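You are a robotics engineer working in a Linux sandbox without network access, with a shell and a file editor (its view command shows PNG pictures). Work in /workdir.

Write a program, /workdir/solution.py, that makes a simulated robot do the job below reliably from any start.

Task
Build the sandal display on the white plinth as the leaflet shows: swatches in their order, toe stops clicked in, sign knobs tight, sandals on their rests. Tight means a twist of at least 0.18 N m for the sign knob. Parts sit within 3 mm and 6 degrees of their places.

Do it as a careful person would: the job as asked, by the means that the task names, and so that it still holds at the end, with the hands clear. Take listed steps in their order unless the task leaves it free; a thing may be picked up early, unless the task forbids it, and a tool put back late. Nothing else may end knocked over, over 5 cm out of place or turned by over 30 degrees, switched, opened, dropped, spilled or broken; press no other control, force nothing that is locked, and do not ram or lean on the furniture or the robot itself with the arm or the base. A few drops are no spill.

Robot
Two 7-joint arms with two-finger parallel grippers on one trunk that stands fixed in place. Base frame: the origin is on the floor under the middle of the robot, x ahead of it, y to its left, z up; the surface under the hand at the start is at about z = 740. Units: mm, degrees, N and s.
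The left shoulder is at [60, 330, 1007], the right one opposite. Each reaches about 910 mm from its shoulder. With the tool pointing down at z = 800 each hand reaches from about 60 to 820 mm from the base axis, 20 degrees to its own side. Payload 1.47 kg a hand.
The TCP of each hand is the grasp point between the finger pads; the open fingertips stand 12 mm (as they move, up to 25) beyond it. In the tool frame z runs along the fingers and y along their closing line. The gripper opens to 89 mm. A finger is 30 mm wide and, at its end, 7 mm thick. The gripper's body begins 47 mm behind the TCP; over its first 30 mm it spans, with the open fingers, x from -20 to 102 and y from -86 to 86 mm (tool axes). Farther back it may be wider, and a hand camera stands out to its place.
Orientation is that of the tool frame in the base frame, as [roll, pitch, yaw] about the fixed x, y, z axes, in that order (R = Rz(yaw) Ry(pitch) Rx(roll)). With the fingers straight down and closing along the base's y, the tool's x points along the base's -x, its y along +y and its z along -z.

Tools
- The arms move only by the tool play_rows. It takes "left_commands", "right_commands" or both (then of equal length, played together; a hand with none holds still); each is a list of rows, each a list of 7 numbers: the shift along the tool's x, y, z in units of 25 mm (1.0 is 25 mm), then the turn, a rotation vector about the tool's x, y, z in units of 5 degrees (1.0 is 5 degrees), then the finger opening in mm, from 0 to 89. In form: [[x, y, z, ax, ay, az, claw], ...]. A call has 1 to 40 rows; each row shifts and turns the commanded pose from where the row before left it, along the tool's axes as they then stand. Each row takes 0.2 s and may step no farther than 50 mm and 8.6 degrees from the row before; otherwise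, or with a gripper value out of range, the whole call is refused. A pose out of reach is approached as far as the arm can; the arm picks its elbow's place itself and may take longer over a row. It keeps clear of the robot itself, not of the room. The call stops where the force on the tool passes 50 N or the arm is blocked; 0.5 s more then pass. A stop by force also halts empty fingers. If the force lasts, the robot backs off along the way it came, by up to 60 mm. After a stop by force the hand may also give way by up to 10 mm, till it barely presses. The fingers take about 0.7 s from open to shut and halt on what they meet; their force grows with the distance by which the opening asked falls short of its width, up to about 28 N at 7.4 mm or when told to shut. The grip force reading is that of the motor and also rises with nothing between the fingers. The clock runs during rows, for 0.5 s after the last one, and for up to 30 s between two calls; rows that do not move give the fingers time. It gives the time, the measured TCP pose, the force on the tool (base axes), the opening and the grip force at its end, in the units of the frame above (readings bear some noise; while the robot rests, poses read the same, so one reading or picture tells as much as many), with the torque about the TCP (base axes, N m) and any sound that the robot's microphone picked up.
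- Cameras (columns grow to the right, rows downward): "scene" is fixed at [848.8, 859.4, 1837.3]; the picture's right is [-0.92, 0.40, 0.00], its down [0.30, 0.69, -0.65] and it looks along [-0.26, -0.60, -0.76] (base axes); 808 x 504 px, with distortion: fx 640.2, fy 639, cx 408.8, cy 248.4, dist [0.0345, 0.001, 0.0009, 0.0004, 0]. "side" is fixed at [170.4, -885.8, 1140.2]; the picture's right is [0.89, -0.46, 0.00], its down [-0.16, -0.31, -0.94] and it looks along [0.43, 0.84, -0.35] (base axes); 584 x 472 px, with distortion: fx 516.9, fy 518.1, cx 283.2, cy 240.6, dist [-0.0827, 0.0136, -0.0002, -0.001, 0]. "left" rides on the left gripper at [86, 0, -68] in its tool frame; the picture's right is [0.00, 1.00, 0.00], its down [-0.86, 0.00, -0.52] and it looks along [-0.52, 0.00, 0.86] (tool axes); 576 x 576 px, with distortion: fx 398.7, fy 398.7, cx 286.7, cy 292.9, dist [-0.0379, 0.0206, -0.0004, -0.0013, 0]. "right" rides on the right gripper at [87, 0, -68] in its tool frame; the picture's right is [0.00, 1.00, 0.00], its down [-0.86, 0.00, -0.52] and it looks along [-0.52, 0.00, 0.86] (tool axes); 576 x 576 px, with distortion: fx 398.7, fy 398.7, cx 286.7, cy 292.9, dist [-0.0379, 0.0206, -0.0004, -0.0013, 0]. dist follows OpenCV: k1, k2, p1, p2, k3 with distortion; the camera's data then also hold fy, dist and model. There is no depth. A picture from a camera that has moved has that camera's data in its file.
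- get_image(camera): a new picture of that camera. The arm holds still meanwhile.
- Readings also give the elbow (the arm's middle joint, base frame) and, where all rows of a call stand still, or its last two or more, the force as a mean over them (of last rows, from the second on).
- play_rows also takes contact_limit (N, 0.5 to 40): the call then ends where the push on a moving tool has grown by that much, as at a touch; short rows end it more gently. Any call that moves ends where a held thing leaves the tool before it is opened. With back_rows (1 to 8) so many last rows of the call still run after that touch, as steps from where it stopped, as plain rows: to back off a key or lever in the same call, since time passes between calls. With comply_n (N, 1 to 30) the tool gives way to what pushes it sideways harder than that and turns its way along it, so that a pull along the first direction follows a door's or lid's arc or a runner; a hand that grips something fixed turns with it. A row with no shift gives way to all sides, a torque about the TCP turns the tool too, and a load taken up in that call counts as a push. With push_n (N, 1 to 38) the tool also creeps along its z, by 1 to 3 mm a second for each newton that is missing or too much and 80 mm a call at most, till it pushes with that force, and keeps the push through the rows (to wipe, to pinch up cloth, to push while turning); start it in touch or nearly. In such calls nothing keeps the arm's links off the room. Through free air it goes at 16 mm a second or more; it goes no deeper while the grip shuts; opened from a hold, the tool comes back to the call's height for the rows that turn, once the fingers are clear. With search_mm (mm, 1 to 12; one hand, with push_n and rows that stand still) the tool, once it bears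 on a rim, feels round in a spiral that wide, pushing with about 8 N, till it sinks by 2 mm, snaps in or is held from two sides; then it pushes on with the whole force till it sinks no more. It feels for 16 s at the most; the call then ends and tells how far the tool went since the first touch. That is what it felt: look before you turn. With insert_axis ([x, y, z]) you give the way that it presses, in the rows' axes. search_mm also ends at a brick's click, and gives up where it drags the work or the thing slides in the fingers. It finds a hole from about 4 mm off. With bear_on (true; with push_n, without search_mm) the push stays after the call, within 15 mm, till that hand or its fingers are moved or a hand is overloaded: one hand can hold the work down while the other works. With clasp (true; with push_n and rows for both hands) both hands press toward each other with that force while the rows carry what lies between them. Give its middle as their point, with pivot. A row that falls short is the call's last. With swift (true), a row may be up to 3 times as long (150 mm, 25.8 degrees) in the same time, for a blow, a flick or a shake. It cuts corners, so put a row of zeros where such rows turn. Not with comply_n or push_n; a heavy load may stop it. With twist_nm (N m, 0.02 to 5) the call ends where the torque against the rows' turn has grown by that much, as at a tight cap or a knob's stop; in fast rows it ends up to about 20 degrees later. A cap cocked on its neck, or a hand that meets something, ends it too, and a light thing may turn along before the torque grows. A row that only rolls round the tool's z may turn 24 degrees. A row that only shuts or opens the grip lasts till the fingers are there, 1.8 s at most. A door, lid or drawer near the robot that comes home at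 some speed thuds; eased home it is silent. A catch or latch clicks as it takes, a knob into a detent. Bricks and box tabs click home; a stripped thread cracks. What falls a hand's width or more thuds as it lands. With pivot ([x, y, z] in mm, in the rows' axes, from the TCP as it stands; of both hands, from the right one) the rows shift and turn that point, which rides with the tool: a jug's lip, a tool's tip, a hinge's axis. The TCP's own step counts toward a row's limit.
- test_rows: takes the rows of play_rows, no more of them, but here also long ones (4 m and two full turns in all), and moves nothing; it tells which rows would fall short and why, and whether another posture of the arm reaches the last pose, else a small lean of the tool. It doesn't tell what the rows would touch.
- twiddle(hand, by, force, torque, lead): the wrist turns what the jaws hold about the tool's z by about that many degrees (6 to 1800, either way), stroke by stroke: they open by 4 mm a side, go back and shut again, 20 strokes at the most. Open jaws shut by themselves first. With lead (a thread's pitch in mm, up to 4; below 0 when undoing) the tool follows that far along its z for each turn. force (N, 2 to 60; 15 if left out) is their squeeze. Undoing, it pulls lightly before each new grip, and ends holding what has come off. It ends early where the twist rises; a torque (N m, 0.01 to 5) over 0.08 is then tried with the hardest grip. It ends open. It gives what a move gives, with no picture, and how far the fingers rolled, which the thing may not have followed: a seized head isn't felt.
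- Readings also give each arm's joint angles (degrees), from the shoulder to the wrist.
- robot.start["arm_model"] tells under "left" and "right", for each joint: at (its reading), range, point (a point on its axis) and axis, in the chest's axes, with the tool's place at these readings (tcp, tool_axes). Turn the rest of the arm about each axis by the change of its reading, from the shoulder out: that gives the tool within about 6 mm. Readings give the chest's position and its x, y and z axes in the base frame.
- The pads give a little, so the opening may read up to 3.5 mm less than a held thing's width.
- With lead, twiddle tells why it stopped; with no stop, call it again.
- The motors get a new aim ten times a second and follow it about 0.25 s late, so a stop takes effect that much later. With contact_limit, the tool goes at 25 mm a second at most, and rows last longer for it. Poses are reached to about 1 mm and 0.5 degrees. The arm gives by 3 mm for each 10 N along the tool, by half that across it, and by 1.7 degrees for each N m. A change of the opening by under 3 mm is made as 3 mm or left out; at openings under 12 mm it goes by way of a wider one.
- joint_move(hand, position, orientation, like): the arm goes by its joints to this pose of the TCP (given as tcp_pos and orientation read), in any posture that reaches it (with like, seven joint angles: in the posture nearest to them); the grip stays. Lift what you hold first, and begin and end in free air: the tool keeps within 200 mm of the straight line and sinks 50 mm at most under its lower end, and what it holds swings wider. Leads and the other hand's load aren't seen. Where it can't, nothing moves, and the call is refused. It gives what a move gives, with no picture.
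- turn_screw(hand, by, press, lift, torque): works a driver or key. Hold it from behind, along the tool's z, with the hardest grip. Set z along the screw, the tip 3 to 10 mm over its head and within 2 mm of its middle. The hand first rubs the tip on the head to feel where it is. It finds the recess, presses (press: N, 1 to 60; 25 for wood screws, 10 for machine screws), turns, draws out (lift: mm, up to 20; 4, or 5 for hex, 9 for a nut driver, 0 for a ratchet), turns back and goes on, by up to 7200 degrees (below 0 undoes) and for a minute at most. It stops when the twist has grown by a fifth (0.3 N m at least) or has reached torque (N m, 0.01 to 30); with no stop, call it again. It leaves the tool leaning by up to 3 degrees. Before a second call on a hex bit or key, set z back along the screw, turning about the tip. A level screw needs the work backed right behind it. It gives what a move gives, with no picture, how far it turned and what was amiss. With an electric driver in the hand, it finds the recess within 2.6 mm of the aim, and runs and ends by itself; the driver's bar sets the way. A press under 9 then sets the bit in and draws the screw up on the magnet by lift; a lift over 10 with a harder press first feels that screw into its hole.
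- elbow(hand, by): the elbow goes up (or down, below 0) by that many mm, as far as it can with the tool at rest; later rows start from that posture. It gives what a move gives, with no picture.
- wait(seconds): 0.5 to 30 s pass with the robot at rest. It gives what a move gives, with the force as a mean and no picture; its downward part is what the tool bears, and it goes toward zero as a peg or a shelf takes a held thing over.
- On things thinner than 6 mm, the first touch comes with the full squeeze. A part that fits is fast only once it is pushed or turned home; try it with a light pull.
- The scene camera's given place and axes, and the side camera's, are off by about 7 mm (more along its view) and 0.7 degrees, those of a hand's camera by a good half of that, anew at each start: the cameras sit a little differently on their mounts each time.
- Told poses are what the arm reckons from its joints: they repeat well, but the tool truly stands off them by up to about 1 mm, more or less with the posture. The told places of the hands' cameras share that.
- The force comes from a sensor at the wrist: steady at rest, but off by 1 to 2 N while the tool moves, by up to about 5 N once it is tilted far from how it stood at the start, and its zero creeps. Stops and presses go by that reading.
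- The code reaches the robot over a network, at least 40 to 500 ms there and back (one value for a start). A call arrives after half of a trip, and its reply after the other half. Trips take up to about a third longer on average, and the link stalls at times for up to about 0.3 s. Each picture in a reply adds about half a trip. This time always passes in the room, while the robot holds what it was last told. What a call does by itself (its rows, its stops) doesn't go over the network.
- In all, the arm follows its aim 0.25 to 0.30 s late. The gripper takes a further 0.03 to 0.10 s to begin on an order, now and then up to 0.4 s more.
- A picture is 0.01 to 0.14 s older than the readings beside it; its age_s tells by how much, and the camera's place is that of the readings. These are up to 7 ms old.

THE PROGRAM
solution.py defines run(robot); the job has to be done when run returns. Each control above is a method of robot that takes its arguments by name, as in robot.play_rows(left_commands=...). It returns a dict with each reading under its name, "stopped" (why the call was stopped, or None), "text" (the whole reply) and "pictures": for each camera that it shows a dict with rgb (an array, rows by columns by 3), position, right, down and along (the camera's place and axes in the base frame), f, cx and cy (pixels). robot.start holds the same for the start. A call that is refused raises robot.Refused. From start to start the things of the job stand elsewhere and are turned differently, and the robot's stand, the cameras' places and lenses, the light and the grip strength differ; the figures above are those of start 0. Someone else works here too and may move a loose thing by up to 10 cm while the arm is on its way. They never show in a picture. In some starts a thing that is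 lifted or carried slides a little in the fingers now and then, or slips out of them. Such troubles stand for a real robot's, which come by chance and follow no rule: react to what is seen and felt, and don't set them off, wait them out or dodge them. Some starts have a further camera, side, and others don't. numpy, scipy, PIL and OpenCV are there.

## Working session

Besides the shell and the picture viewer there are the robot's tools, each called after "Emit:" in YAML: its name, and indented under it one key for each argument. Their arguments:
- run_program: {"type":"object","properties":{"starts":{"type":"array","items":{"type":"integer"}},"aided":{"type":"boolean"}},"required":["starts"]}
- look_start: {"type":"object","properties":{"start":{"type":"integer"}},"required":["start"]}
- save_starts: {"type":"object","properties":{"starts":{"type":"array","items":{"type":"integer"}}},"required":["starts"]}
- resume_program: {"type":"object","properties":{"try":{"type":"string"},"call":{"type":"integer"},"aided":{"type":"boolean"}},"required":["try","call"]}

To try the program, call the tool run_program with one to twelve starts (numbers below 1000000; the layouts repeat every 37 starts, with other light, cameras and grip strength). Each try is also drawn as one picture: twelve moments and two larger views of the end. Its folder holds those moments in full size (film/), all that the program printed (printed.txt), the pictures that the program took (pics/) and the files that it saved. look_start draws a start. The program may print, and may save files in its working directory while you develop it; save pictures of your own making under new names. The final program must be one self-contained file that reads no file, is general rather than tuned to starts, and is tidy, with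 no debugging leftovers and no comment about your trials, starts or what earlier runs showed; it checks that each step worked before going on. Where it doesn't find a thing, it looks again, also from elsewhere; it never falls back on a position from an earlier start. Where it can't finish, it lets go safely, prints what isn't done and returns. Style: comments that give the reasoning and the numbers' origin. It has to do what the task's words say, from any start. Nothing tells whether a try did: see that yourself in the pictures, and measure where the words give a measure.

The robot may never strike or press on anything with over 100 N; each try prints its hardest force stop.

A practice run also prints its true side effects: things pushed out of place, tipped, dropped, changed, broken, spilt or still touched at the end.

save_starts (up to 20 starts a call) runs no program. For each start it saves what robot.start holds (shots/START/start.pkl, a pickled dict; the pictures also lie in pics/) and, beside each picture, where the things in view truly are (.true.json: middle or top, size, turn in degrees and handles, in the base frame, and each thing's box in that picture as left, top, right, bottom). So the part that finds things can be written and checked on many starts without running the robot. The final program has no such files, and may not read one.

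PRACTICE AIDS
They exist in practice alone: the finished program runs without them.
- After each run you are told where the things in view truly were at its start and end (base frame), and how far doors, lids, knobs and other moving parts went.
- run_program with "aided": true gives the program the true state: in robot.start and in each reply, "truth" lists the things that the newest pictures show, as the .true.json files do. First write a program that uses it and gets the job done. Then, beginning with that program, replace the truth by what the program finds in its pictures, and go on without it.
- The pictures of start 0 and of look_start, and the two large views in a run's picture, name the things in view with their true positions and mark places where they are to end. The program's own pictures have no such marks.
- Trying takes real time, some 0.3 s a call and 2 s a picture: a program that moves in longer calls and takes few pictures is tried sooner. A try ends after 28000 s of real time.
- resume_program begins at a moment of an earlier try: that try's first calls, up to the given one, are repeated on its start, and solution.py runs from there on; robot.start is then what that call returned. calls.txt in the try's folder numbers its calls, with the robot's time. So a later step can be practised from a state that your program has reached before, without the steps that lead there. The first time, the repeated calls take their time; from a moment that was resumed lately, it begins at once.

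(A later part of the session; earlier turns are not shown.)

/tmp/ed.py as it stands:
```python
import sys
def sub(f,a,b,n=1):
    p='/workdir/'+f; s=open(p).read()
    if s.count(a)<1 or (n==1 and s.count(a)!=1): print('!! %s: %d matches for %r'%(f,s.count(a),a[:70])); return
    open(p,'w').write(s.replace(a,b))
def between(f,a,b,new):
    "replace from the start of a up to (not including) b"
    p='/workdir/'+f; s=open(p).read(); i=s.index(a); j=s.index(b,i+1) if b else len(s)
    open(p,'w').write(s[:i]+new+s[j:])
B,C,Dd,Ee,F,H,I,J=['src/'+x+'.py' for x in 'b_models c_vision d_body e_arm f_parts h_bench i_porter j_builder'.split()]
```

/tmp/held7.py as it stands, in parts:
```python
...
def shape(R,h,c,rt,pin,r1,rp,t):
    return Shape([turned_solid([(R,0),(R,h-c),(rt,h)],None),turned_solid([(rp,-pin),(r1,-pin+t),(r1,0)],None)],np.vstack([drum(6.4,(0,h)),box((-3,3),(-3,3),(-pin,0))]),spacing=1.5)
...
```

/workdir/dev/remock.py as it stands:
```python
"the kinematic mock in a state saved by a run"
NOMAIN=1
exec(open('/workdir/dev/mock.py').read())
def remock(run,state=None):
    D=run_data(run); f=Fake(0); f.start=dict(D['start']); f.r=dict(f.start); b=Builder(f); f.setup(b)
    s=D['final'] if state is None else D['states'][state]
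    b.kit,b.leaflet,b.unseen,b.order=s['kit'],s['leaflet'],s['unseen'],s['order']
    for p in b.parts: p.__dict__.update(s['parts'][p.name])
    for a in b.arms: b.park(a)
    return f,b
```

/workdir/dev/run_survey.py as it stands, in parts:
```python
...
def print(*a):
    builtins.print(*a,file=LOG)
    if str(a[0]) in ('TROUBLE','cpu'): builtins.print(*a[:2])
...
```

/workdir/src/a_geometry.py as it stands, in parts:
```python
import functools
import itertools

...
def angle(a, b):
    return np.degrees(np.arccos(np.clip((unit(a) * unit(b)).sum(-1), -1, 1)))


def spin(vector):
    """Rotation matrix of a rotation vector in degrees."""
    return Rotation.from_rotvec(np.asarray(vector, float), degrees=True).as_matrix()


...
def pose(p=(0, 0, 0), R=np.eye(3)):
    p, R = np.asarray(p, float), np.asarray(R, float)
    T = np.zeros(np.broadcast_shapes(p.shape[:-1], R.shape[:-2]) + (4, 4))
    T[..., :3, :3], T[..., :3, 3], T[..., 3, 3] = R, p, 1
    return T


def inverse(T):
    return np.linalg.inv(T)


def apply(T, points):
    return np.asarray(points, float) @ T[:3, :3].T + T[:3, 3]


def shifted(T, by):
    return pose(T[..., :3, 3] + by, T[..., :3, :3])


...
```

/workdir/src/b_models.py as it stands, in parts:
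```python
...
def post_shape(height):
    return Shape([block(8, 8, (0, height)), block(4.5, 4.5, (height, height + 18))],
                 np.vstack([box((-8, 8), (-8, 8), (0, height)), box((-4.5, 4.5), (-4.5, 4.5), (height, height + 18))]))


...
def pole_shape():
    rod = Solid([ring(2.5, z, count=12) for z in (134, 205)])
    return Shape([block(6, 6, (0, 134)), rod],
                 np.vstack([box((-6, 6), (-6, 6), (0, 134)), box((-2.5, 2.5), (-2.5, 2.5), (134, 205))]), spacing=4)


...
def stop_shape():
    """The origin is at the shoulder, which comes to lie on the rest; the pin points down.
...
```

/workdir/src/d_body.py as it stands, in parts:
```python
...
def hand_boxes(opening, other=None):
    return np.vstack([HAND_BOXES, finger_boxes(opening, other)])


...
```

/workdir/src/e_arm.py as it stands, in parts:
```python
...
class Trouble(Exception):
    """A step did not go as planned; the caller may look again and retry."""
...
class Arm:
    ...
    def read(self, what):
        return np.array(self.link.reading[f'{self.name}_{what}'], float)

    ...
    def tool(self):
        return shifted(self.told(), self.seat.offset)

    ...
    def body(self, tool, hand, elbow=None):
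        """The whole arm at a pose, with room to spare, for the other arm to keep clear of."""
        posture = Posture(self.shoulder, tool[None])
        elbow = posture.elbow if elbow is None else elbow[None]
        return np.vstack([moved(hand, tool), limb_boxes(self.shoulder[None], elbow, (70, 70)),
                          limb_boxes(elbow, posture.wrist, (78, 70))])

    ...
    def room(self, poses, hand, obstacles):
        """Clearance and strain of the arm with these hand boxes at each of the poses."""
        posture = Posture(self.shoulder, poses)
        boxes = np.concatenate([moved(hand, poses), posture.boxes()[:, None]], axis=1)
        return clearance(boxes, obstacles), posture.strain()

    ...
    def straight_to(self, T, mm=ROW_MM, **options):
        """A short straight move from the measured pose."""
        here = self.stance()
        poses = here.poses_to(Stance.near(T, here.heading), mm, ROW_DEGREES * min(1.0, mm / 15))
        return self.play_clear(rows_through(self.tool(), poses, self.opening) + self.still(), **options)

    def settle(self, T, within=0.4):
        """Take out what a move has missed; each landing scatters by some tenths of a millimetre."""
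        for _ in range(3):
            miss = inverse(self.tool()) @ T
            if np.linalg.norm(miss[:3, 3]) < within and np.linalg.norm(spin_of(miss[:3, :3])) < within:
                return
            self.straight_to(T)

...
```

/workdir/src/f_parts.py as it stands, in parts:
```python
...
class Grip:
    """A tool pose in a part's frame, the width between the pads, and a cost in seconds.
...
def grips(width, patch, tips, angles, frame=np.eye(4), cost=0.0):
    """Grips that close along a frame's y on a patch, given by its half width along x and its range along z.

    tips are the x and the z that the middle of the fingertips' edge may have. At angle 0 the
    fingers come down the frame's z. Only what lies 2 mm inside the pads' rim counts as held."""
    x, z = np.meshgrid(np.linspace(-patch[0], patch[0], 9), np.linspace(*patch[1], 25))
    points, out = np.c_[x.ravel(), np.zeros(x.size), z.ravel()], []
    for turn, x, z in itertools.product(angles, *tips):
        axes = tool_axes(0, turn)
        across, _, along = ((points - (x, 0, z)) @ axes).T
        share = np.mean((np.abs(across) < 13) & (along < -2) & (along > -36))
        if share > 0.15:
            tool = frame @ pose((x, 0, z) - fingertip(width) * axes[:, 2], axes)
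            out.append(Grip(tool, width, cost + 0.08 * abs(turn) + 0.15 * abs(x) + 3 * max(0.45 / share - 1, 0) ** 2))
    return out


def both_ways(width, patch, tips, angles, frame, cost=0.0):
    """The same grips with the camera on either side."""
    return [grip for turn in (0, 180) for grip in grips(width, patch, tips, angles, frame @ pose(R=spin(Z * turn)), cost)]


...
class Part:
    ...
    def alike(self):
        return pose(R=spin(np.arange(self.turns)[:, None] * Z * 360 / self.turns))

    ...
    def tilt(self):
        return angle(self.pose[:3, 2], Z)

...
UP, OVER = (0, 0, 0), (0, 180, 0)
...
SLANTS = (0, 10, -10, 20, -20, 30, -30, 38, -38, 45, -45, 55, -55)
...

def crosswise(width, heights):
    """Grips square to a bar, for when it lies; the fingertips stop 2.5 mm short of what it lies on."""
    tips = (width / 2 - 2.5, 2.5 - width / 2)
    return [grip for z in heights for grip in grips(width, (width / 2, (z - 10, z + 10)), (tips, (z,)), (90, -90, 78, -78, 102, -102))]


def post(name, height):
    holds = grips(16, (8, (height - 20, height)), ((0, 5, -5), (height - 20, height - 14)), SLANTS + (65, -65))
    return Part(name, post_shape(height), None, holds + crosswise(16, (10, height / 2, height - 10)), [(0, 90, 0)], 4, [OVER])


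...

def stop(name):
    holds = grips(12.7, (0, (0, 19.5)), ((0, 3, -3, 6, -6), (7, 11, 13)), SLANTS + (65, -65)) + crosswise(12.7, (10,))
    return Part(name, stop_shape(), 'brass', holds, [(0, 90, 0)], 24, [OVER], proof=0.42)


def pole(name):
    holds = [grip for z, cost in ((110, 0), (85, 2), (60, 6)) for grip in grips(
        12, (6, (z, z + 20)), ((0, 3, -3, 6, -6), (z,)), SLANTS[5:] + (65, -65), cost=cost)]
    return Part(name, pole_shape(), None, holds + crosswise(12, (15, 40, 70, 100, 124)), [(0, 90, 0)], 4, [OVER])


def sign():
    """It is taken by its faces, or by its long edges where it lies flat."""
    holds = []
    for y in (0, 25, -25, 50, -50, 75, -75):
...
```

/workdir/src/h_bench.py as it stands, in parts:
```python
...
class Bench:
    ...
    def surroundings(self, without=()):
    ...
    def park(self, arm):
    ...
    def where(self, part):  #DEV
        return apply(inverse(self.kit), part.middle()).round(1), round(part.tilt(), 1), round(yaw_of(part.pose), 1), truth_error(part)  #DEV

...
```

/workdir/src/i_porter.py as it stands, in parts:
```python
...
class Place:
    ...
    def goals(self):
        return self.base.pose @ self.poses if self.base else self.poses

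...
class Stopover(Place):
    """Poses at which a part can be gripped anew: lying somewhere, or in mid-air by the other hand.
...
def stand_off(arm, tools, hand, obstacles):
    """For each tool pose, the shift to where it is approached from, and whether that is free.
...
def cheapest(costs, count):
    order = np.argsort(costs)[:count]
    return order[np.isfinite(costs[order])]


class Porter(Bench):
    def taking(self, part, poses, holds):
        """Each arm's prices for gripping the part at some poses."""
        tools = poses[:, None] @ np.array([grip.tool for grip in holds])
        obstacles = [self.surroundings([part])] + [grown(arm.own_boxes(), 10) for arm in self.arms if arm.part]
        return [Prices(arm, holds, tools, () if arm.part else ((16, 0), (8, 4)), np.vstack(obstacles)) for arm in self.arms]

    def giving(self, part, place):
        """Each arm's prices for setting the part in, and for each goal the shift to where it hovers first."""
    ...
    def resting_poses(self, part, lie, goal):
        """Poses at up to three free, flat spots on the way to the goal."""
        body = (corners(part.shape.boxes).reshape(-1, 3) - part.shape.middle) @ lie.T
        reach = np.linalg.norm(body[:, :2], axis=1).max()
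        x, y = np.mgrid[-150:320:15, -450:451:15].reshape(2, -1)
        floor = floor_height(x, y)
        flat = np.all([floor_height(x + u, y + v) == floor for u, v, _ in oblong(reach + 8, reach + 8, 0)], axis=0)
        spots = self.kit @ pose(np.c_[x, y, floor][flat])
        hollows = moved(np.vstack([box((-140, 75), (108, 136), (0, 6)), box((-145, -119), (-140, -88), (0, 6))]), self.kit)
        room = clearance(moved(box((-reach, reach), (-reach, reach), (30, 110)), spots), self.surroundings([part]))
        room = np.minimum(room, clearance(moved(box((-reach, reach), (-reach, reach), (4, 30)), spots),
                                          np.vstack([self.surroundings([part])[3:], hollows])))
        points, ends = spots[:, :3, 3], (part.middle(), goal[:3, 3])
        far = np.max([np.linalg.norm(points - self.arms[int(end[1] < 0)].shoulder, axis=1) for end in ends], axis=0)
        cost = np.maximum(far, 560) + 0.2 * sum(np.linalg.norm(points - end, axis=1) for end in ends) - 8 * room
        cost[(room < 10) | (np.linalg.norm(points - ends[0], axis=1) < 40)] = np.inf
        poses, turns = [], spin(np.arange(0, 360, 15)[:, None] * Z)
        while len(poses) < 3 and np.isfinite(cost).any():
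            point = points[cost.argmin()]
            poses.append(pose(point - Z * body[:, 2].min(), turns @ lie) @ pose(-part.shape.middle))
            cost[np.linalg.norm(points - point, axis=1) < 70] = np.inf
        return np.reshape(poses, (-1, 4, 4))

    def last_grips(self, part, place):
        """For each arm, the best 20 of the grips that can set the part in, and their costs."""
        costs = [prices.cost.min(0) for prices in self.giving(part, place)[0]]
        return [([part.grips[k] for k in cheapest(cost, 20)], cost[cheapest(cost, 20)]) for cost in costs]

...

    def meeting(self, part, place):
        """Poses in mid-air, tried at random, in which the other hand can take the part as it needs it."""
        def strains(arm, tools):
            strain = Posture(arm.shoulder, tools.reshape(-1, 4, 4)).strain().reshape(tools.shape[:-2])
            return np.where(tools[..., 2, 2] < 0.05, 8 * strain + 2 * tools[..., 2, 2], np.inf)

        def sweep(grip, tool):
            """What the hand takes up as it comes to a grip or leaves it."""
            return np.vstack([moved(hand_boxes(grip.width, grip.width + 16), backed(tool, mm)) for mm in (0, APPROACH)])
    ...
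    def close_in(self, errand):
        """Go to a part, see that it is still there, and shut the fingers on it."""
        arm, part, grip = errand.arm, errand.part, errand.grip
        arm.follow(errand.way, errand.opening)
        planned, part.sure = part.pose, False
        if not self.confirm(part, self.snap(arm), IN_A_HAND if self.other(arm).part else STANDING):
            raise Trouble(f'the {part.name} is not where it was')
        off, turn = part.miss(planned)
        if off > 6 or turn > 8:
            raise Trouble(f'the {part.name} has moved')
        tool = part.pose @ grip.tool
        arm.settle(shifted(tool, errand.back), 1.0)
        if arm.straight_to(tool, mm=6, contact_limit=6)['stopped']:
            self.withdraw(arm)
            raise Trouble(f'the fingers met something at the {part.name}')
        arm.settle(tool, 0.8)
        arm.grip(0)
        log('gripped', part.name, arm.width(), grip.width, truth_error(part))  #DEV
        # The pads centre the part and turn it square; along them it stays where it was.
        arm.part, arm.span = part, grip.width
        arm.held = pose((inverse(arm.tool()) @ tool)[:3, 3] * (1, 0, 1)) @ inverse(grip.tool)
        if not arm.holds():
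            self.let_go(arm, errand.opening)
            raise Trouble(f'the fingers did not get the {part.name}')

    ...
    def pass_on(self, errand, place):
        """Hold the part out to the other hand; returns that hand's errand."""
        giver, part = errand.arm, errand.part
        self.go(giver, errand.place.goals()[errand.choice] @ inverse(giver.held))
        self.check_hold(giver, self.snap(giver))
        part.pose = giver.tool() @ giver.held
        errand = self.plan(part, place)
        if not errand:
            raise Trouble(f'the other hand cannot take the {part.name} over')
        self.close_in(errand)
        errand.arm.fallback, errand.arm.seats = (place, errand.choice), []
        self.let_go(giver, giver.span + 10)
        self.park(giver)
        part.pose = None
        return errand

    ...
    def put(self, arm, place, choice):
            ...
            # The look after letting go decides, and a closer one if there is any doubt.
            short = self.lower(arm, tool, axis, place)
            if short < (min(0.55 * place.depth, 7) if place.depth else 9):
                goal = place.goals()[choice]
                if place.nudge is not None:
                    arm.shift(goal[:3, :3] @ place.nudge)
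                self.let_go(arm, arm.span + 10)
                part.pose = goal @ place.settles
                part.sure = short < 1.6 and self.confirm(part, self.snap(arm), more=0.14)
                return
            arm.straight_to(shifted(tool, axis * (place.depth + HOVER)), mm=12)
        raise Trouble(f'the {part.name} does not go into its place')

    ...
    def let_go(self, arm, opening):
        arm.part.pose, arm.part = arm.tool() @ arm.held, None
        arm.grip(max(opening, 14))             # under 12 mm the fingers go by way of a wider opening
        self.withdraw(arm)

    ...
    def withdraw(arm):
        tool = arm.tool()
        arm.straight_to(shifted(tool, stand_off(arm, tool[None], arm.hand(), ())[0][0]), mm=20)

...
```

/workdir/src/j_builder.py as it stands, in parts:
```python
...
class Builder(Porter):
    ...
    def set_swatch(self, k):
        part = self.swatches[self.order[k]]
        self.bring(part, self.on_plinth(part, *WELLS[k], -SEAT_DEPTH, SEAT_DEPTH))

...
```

```bash
cd /workdir; sed -n 135,200p src/b_models.py | grep -v '^$' | head -60; sed -n 205,245p src/b_models.py | grep -v '^$'; for k in "post 1" "post 5" "post 6" "post 7" "post 8" "pole 2" "pole 10" "pole 12" "sign 0" "sign 4" "sign 5"; do echo $k; V=1 python dev/fallen.py 1 $k 2>&1 | grep "diag\|plan\|offers\|no " | cut -c1-150 | sed 's/, /,/g' | head -7; done
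```

```text
    """A drum with a chamfered foot and a domed top."""
    profile = [(11.5, 0), (12.85, 1.3), (12.85, 19.5), (11.7, 22.2), (8.85, 23.2), (3.2, 23.9)]
    return Shape([turned_solid(profile, colour)], drum(13, (0, 24)), spacing=1.5)
def holder_shape():
    return Shape([block(11.8, 24.8, (0, 26), 'black'), Mark(oblong(1.3, 22.5, 26))],
                 box((-12, 12), (-25, 25), (0, 26)))
def ticket_shape():
    return Shape([block(1, 22, (0, 42), 'yellow')], box((-1, 1), (-22, 22), (0, 42)))
def post_shape(height):
    return Shape([block(8, 8, (0, height)), block(4.5, 4.5, (height, height + 18))],
                 np.vstack([box((-8, 8), (-8, 8), (0, height)), box((-4.5, 4.5), (-4.5, 4.5), (height, height + 18))]))
@functools.cache
def pole_shape():
    rod = Solid([ring(2.5, z, count=12) for z in (134, 205)])
    return Shape([block(6, 6, (0, 134)), rod],
                 np.vstack([box((-6, 6), (-6, 6), (0, 134)), box((-2.5, 2.5), (-2.5, 2.5), (134, 205))]), spacing=4)
REST_SLOPE, REST_KINK = 10.4, -115.0
def rest_top(x):
    """Height of a rest's top over the foot of its boss: a slope that ends in a level toe."""
    return 26.0 + np.maximum(x, REST_KINK) * np.tan(np.radians(REST_SLOPE))
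TOE_HOLE = np.array([-127.0, 0.0, rest_top(-127.0)])
@functools.cache
def rest_shape():
    def on_top(outline, by=0.0):
        return np.c_[outline[:, :2], rest_top(outline[:, 0]) + by]
    corner = ring(22, 0, count=20)
    outline = np.vstack([corner[:6] + (78.2, 5, 0), (REST_KINK, 27, 0), corner[5:11] + (-118.4, 5, 0),
                         corner[10:16] + (-118.4, -5, 0), (REST_KINK, -27, 0),
                         corner[[15, 16, 17, 18, 19, 0]] + (78.2, -5, 0)])
    plate = Solid([on_top(outline, -8.2), on_top(outline)], 'brown')
    plate.planes = hull_planes(plate.start[plate.start[:, 0] >= REST_KINK])
    pieces = [plate, block(15.5, 15.5, (0, 15), 'brown'),
              Mark(on_top(oblong(5, 5, 0))), Mark(on_top(ring(3.1, 0, TOE_HOLE, 12)))]
    boxes = [box((-118, 102), (-27, 27), (-8, 0), pose((0, 0, rest_top(0)), spin(Y * -REST_SLOPE))),
             box((-140, -112), (-27, 27), (TOE_HOLE[2] - 8, TOE_HOLE[2])), box((-15.5, 15.5), (-15.5, 15.5), (0, 20))]
    return Shape(pieces, np.vstack(boxes), spacing=4)
STOP_HEIGHT = 24.4
@functools.cache
def stop_shape():
    """The origin is at the shoulder, which comes to lie on the rest; the pin points down.
    Brass mirrors what is near it, so its edges are matched without regard to colour."""
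    profiles = [(6.4, 0), (6.4, 20), (3.8, STOP_HEIGHT)], [(1.8, -7.8), (2.7, -6.2), (2.7, 0)]
    return Shape([turned_solid(profile, None) for profile in profiles],
                 np.vstack([drum(6.4, (0, STOP_HEIGHT)), box((-3, 3), (-3, 3), (-7.8, 0))]), spacing=1.5)
    holes += [Mark(ring(3.5, 0, (0, side * POLE_Y), 12)[::-1]) for side in (1, -1)]
    return Shape([block(7, 132, (0, 56), 'teal')] + holes, box((-7, 7), (-132, 132), (0, 56)), spacing=5)
@functools.cache
def knob_shape():
    pieces = [turned_solid([(13.3, 6), (13.3, 19.4), (12.7, 20)], 'black'), turned_solid([(7.5, 0), (7.5, 6)], 'black'),
              Mark(ring(3.1, 20, count=12)), Mark(ring(3.1, 0, count=12)[::-1])]
    return Shape(pieces, np.vstack([drum(13.4, (6, 20)), drum(7.5, (0, 6))]), spacing=2)
# The left sandal's insole, counter-clockwise from the toe's tip, and its height along x.
INSOLE = np.array([(-113, -9), (-110, -17.5), (-102.5, -25.5), (-91.5, -31), (-77, -34.5), (-61, -36.5), (-44, -35.5),
                   (-31, -32.5), (-16, -27), (-1, -22), (17, -20.5), (34, -22), (54, -25), (90, -24.5), (101, -19),
                   (108.5, -11.5), (112, -0.5), (108.5, 12), (99.5, 18.5), (87, 23), (49, 27), (14, 30.5), (-1, 32),
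                   (-21, 35), (-41, 36.5), (-61, 35), (-77, 31), (-92, 23.5), (-103, 14.5), (-111, 2)])
INSOLE_HEIGHT = ((-112, -60, 20, 112), (11, 8, 13.4, 16))
# The edges of its two straps: x at the inner foot, x at the outer foot, y of both feet, height.
STRAPS = np.array([[(-74.4, -69.5, -37.1, 35.4, 34.2), (-42.9, -37.5, -37, 35.8, 40.4)],
                   [(-25.8, -23.6, -23.5, 33.3, 46.7), (10.5, 13, -23.7, 33.2, 51)]])
def sandal_waist(side):
    """Behind the straps the sole's edges run parallel, 51 mm apart and 5 degrees askew."""
    return pose((33, 1.8 * side, 0), spin(Z * -4.6 * side))
def sandal_shape(side):
    """The sandal of the left rest (side 1) or its mirror image for the right one (side -1)."""
    def mirrored(outline):
        return (outline * (1, side, 1))[::side]
    def arch(x_in, x_out, y_in, y_out, height):
        a = np.radians(np.linspace(0, 180, 15))
        across = (1 + np.sign(np.cos(a)) * np.abs(np.cos(a)) ** 0.83) / 2
        return mirrored(np.c_[x_in + (x_out - x_in) * across, y_in + (y_out - y_in) * across,
                              14 + (height - 14) * np.abs(np.sin(a)) ** 0.83])
    pieces = [Mark(mirrored(np.c_[INSOLE, np.interp(INSOLE[:, 0], *INSOLE_HEIGHT)]), 'tan')]
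    pieces += [Band(arch(*front), arch(*back), 'white') for front, back in STRAPS]
    boxes = [box(x, np.multiply(y, side), z) for x, y, z in (
post 1
  diag Place 4 left take [] give [0,10,20,30,38,45,55,65] both 0 onward 1.0
  diag Place 4 right take [] give [0,10,20,30,38,45,55,65] both 0 onward 1.0
  diag Stopover 144 left take [] give [45,55,65,90] both 0 onward 0.0
  diag Stopover 144 right take [] give [45,55,65,90] both 0 onward 0.0
    TROUBLE no grip brings the short post to its place
post 5
  diag Place 4 left take [65,90] give [0,10,20,30,38,45,55,65,78] both 0 onward 1.0
  diag Place 4 right take [90] give [10,20,30,38,45,55,65] both 0 onward 1.0
  diag Stopover 144 left take [65,90] give [45,55,65,90] both 6 onward 0.0
  diag Stopover 144 right take [90] give [45,55,65,90] both 4 onward 0.0
    TROUBLE no grip brings the short post to its place
post 6
  diag Place 4 left take [65,90] give [0,10,20,30,38,45,55,65,78] both 0 onward 1.0
  diag Place 4 right take [65] give [0,10,20,30,38,45,55,65] both 0 onward 1.0
  diag Stopover 144 left take [65,90] give [45,55,65,90] both 6 onward 0.0
  diag Stopover 144 right take [65] give [45,55,65,90] both 2 onward 0.0
    TROUBLE no grip brings the short post to its place
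post 7
  diag Place 4 left take [] give [0,10,20,30,38,45,55,65,78] both 0 onward 1.0
  diag Place 4 right take [] give [0,10,20,30,38,45,55,65] both 0 onward 1.0
  diag Stopover 144 left take [] give [45,55,65,90] both 0 onward 0.0
  diag Stopover 144 right take [] give [45,55,65,90] both 0 onward 0.0
    TROUBLE no grip brings the short post to its place
post 8
  diag Place 4 left take [] give [0,10,20,30,38,45,55,65,78] both 0 onward 1.0
  diag Place 4 right take [] give [0,10,20,30,38,45,55,65] both 0 onward 1.0
  diag Stopover 144 left take [] give [45,55,65,90] both 0 onward 0.0
  diag Stopover 144 right take [] give [45,55,65,90] both 0 onward 0.0
    TROUBLE no grip brings the short post to its place
pole 2
  diag Place 4 left take [] give [30,38,45,55,65,78,90] both 0 onward 1.0
  diag Place 4 right take [] give [30,38,45,55,65,78] both 0 onward 1.0
  diag Stopover 144 left take [] give [55] both 0 onward 0.0
  diag Stopover 144 right take [] give [55] both 0 onward 0.0
    meeting offers 0
    TROUBLE no grip brings the left sign pole to its place
pole 10
  diag Place 4 left take [] give [30,38,45,55,65,78,90] both 0 onward 1.0
  diag Place 4 right take [] give [38,45,55,65] both 0 onward 1.0
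  diag Stopover 144 left take [] give [55] both 0 onward 0.0
  diag Stopover 144 right take [] give [55] both 0 onward 0.0
    meeting offers 0
    TROUBLE no grip brings the left sign pole to its place
pole 12
  diag Place 4 left take [] give [30,38,45] both 0 onward 1.0
  diag Place 4 right take [] give [30,38,45,55,65,78,90] both 0 onward 1.0
  diag Stopover 144 left take [] give [55,65,90] both 0 onward 0.0
  diag Stopover 144 right take [] give [55,65,90] both 0 onward 0.0
    meeting offers 0
    TROUBLE no grip brings the right sign pole to its place
sign 0
  diag Place 2 left take [] give [10,20,30,38,45,50,90] both 0 onward 1.0
  diag Place 2 right take [] give [10,20,30,38,45,50,90] both 0 onward 1.0
    meeting offers 0
    TROUBLE no grip brings the sign to its place
sign 4
  diag Place 2 left take [] give [45,50,90] both 0 onward 1.0
  diag Place 2 right take [] give [38,45,50,90] both 0 onward 1.0
    meeting offers 0
    TROUBLE no grip brings the sign to its place
sign 5
  diag Place 2 left take [] give [20,30,38,45,50,90] both 0 onward 1.0
  diag Place 2 right take [90] give [0,10,20,30,38,45,50,90] both 0 onward 1.0
    meeting offers 10
  diag Stopover 10 left take [] give [0,10,20,30,38,45,50,55,62,90] both 0 onward 0.0
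  diag Stopover 10 right take [90] give [0,10,20,30,38,45,50,55,62,90] both 4 onward 0.0
    plan sign right 30.2 grip 56 [17.84 25.   28.  ] 90 open 72.0 headings 86 54 way False
    plan sign right 33.8 grip 56 [17.84 25.   28.  ] 90 open 72.0 headings -94 18 way False
```

```bash
cd /workdir; cat > /tmp/e3.py <<'E'
exec(open('/tmp/ed.py').read())
# --- grips for lying bars
between(F,"def crosswise(","def post(",'''def from_the_floor(width, patch, heights, angles):
    """Grips for a bar that lies on its side: the fingertips' lower corner stops 2 mm short of the floor."""
    return [grip for turn, side in itertools.product(angles, (1, -1)) for grip in grips(
        width, patch, ((side * (width / 2 - 2 - 15 * abs(np.cos(np.radians(turn)))),), heights), (side * turn,))]


def crosswise(width, heights):
    return [grip for z in heights for grip in from_the_floor(width, (width / 2, (z - 10, z + 10)), (z,), (90, 78, 102))]


''')
sub(F,'''    holds = grips(16, (8, (height - 20, height)), ((0, 5, -5), (height - 20, height - 14)), SLANTS + (65, -65))
    return Part(name, post_shape(height), None, holds + crosswise(16, (10, height / 2, height - 10)), [(0, 90, 0)], 4, [OVER])
''','''    patch = (8, (height - 20, height))
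    holds = grips(16, patch, ((0, 5, -5), (height - 20, height - 14)), SLANTS)
    holds += from_the_floor(16, patch, (height - 20, height - 14), (45, 55, 65, 72))
    return Part(name, post_shape(height), None, holds + crosswise(16, (5, height / 2, height - 5)), [(0, 90, 0)], 4, [OVER])
''')
between(F,"def stop(name)","def pole(",'''def stop(name):
    """Where it lies close to something, it is fetched by whatever the pads get of it at any angle."""
    side = (0, (0, 20))
    holds = grips(12.7, side, ((0, 3, -3, 6, -6), (7, 11, 13)), SLANTS)
    holds += from_the_floor(12.7, side, (0, 2, 4, 6, 9, 14, 17), (38, 45, 55, 65, 78, 90))
    for turn in (30, -30, 60, -60, 90):
        frame = pose((0, 0, 8.3), spin(Y * 90) @ spin(Z * turn))
        width = round(np.ptp(apply(inverse(frame), stop_shape().vertices)[:, 1]), 1) + 1
        holds += [Grip(grip.tool, width, grip.cost, rough=True)
                  for grip in both_ways(width, (6, (-3, 3)), ((0, 7, -7), (-4.4,)), (0,), frame, 12)]
    return Part(name, stop_shape(), 'brass', holds, [(0, 90, 0)], 24, [OVER], proof=0.46)


''')
sub(F,'''    holds = [grip for z, cost in ((110, 0), (85, 2), (60, 6)) for grip in grips(
        12, (6, (z, z + 20)), ((0, 3, -3, 6, -6), (z,)), SLANTS[5:] + (65, -65), cost=cost)]
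    return Part(name, pole_shape(), None, holds + crosswise(12, (15, 40, 70, 100, 124)), [(0, 90, 0)], 4, [OVER])
''','''    holds = [grip for z, cost in ((110, 0), (85, 2), (60, 6)) for grip in grips(
        12, (6, (z, z + 20)), ((0, 3, -3, 6, -6), (z,)), SLANTS[5:] + (65, -65), cost=cost)]
    holds += [grip for z in (110, 85) for grip in from_the_floor(12, (6, (z + 4, z + 20)), (z,), (45, 55, 65))]
    return Part(name, pole_shape(), None, holds + crosswise(12, (10, 40, 70, 100, 124)), [(0, 90, 0)], 4, [OVER])
''')
sub(F,"        if share > 0.15:\n            tool = frame","        if share > 0.11:\n            tool = frame")
# --- planner
sub(I,"((16, 0), (8, 4))","((16, 0), (8, 4), (5, 10))")
sub(I,'''        """Poses at up to three free, flat spots on the way to the goal."""''','''        """Poses at up to three free, flat spots on the way to the goal.

        A part that is laid on its side may be let go 5 mm early, which leaves room for the fingertips."""''')
sub(I,"poses.append(pose(point - Z * body[:, 2].min(), turns @ lie) @ pose(-part.shape.middle))","poses.append(pose(point + Z * (5 * (lie[2, 2] < 0.5) - body[:, 2].min()), turns @ lie) @ pose(-part.shape.middle))")
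between(I,"    def last_grips(","    def meeting(",'''    def last_grips(self, part, place, slant=0):
        """For each arm, the best 20 of the grips with at least that slant that can set the part in, and their costs."""
        slanted = np.array([angle(grip.tool[:3, 2], -Z) >= slant for grip in part.grips])
        costs = [np.where(slanted, prices.cost.min(0), np.inf) for prices in self.giving(part, place)[0]]
        return [([part.grips[k] for k in cheapest(cost, 20)], cost[cheapest(cost, 20)]) for cost in costs]

    def lying_stopover(self, part, place):
        """Where a bar, which does not stand by itself, can be laid so that it can be taken at a slant."""
        poses = self.resting_poses(part, spin(Y * 90), place.goals()[0])
        poses = poses[:, None] @ pose(R=spin([UP, Z * 180]))
        onward = np.full(len(poses), np.inf)
        for side, (holds, costs) in enumerate(self.last_grips(part, place, 40)):
            if holds:
                prices = self.taking(part, shifted(poses, -5 * Z).reshape(-1, 4, 4), holds)[side]
                onward = np.minimum(onward, (prices.cost + costs).reshape(len(poses), -1).min(1))
        return Stopover(poses.reshape(-1, 4, 4), np.repeat(onward, 2)[:, None])

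''')
sub(I,"""        self.let_go(giver, giver.span + 10)
        self.park(giver)
""","""        self.let_go(giver, giver.span + 10)
        with contextlib.suppress(Trouble):     # the other hand may get away even if this one has to stay
            self.park(giver)
""")
sub('src/a_geometry.py',"import functools\n","import contextlib\nimport functools\n")
sub(I,"part.sure = short < 1.6 and self.confirm","part.sure = short < 1.6 and part.tilt() < 30 and self.confirm")
sub(I,"""        if arm.straight_to(tool, mm=6, contact_limit=6)['stopped']:
            self.withdraw(arm)
            raise Trouble(f'the fingers met something at the {part.name}')
        arm.settle(tool, 0.8)
""","""        if not arm.straight_to(tool, mm=6, contact_limit=6)['stopped']:
            arm.settle(tool, 0.8)
        elif np.linalg.norm((arm.tool() - tool)[:3, 3]) > 2.5:
            self.withdraw(arm)
            raise Trouble(f'the fingers met something at the {part.name}')
""")
sub(I,"        arm.part, arm.span = part, grip.width\n","        arm.part, arm.span = part, np.clip(arm.width() + 1, 12, grip.width + 3) if grip.rough else grip.width\n")
E
python /tmp/e3.py; cat > /tmp/t1.py <<'E'
exec(open('/workdir/dev/remock.py').read())
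f,b=remock('030_start257'); p=b.swatches['red']; p.sure=True
arm=b.right; ob=b.surroundings([p]); G=[g for g in p.grips if g.rough]
T=((p.pose@p.alike())[:,None]@np.array([g.tool for g in G]))
for w in set(g.width for g in G):
    m=np.array([g.width==w for g in G]); t=T[:,m].reshape(-1,4,4)
    for sl in (8,5):
        g,s=arm.room(t,hand_boxes(w,w+sl),ob); ok=(g>1.8)&np.isfinite(s)
        print(w,m.sum(),sl,ok.sum(),(g>1.8).sum(), stand_off(arm,t[ok],hand_boxes(w+sl),ob)[1].sum() if ok.any() else 0)
print(len(b.stops[1].grips),sorted((round(angle(g.tool[:3,2],-Z)),g.rough) for g in b.stops[1].grips if angle(g.tool[:3,2],-Z)>35)[::4])
t0=time.time(); b.set_swatch(1); print(time.time()-t0)
E
V=1 python /tmp/t1.py 2>&1 | cut -c1-300 | head -24
```

```text
27.8 70 8 0 0 0
27.8 70 5 1 1 0
28.8 38 8 0 0 0
28.8 38 5 0 0 0
28.7 62 8 0 0 0
28.7 62 5 0 0 0
261 [(38, False), (38, False), (38, False), (38, False), (38, False), (38, False), (38, False), (38, False), (38, False), (38, False), (45, False), (45, False), (45, False), (45, False), (45, False), (45, False), (45, False), (45, False), (55, False), (55, False), (55, False), (55, False), (55, Fals
    miss red swatch 535.4 -8.1 1.9 
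    TROUBLE no grip brings the red swatch to its place
    miss red swatch 535.4 -8.1 1.9 
    TROUBLE no grip brings the red swatch to its place
    miss red swatch 535.4 -8.1 1.9 
    TROUBLE no grip brings the red swatch to its place
    miss red swatch 535.4 -8.1 1.9 
    TROUBLE no grip brings the red swatch to its place
    miss red swatch 535.4 -8.1 1.9 
    TROUBLE no grip brings the red swatch to its place
    miss red swatch 535.4 -8.1 1.9 
    TROUBLE no grip brings the red swatch to its place
Traceback (most recent call last):
  File "/tmp/t1.py", line 11, in <module>
    t0=time.time(); b.set_swatch(1); print(time.time()-t0)
                    ~~~~~~~~~~~~^^^
  File "/workdir/src/j_builder.py", line 69, in set_swatch
```

```bash
cd /workdir; ls; wc -l src/*; cat mk.sh; cat /tmp/ed.py
```

```text
__pycache__
dev
mk.sh
pics
runs
shots
solution.py
src
start0
v
   151 src/a_geometry.py
   268 src/b_models.py
   338 src/c_vision.py
   133 src/d_body.py
   326 src/e_arm.py
   386 src/f_parts.py
   414 src/h_bench.py
   489 src/i_porter.py
   305 src/j_builder.py
    14 src/z_run.py
  2824 total
#!/bin/bash
# mk.sh            final build (no #DEV lines)
# mk.sh dev [last [run-folder step]]   development build
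cd /workdir
if [ "$1" = dev ]; then
  cat src/[0a-y]_*.py dev/full.py > solution.py
  [ -n "$2" ] && [ "$2" != all ] && echo "LAST = $2" >> solution.py
  [ -n "$3" ] && python - "$3" "$4" <<'PY'
import pickle,sys,zlib,base64
D=pickle.load(open('runs/%s/data.pkl'%sys.argv[1],'rb')); k=int(sys.argv[2]); s=D['states'][k]
open('solution.py','a').write('RESUME = %r\n'%base64.b64encode(zlib.compress(pickle.dumps((k,s,D['start'])))).decode())
print('resume at call',s['call'])
PY
else
  cat src/[0a-z]_*.py | grep -v '#DEV$' > solution.py
fi
python -m py_compile solution.py && wc -l solution.py
import sys
def sub(f,a,b,n=1):
    p='/workdir/'+f; s=open(p).read()
    if s.count(a)<1 or (n==1 and s.count(a)!=1): print('!! %s: %d matches for %r'%(f,s.count(a),a[:70])); return
    open(p,'w').write(s.replace(a,b))
def between(f,a,b,new):
    "replace from the start of a up to (not including) b"
    p='/workdir/'+f; s=open(p).read(); i=s.index(a); j=s.index(b,i+1) if b else len(s)
    open(p,'w').write(s[:i]+new+s[j:])
B,C,Dd,Ee,F,H,I,J=['src/'+x+'.py' for x in 'b_models c_vision d_body e_arm f_parts h_bench i_porter j_builder'.split()]
```

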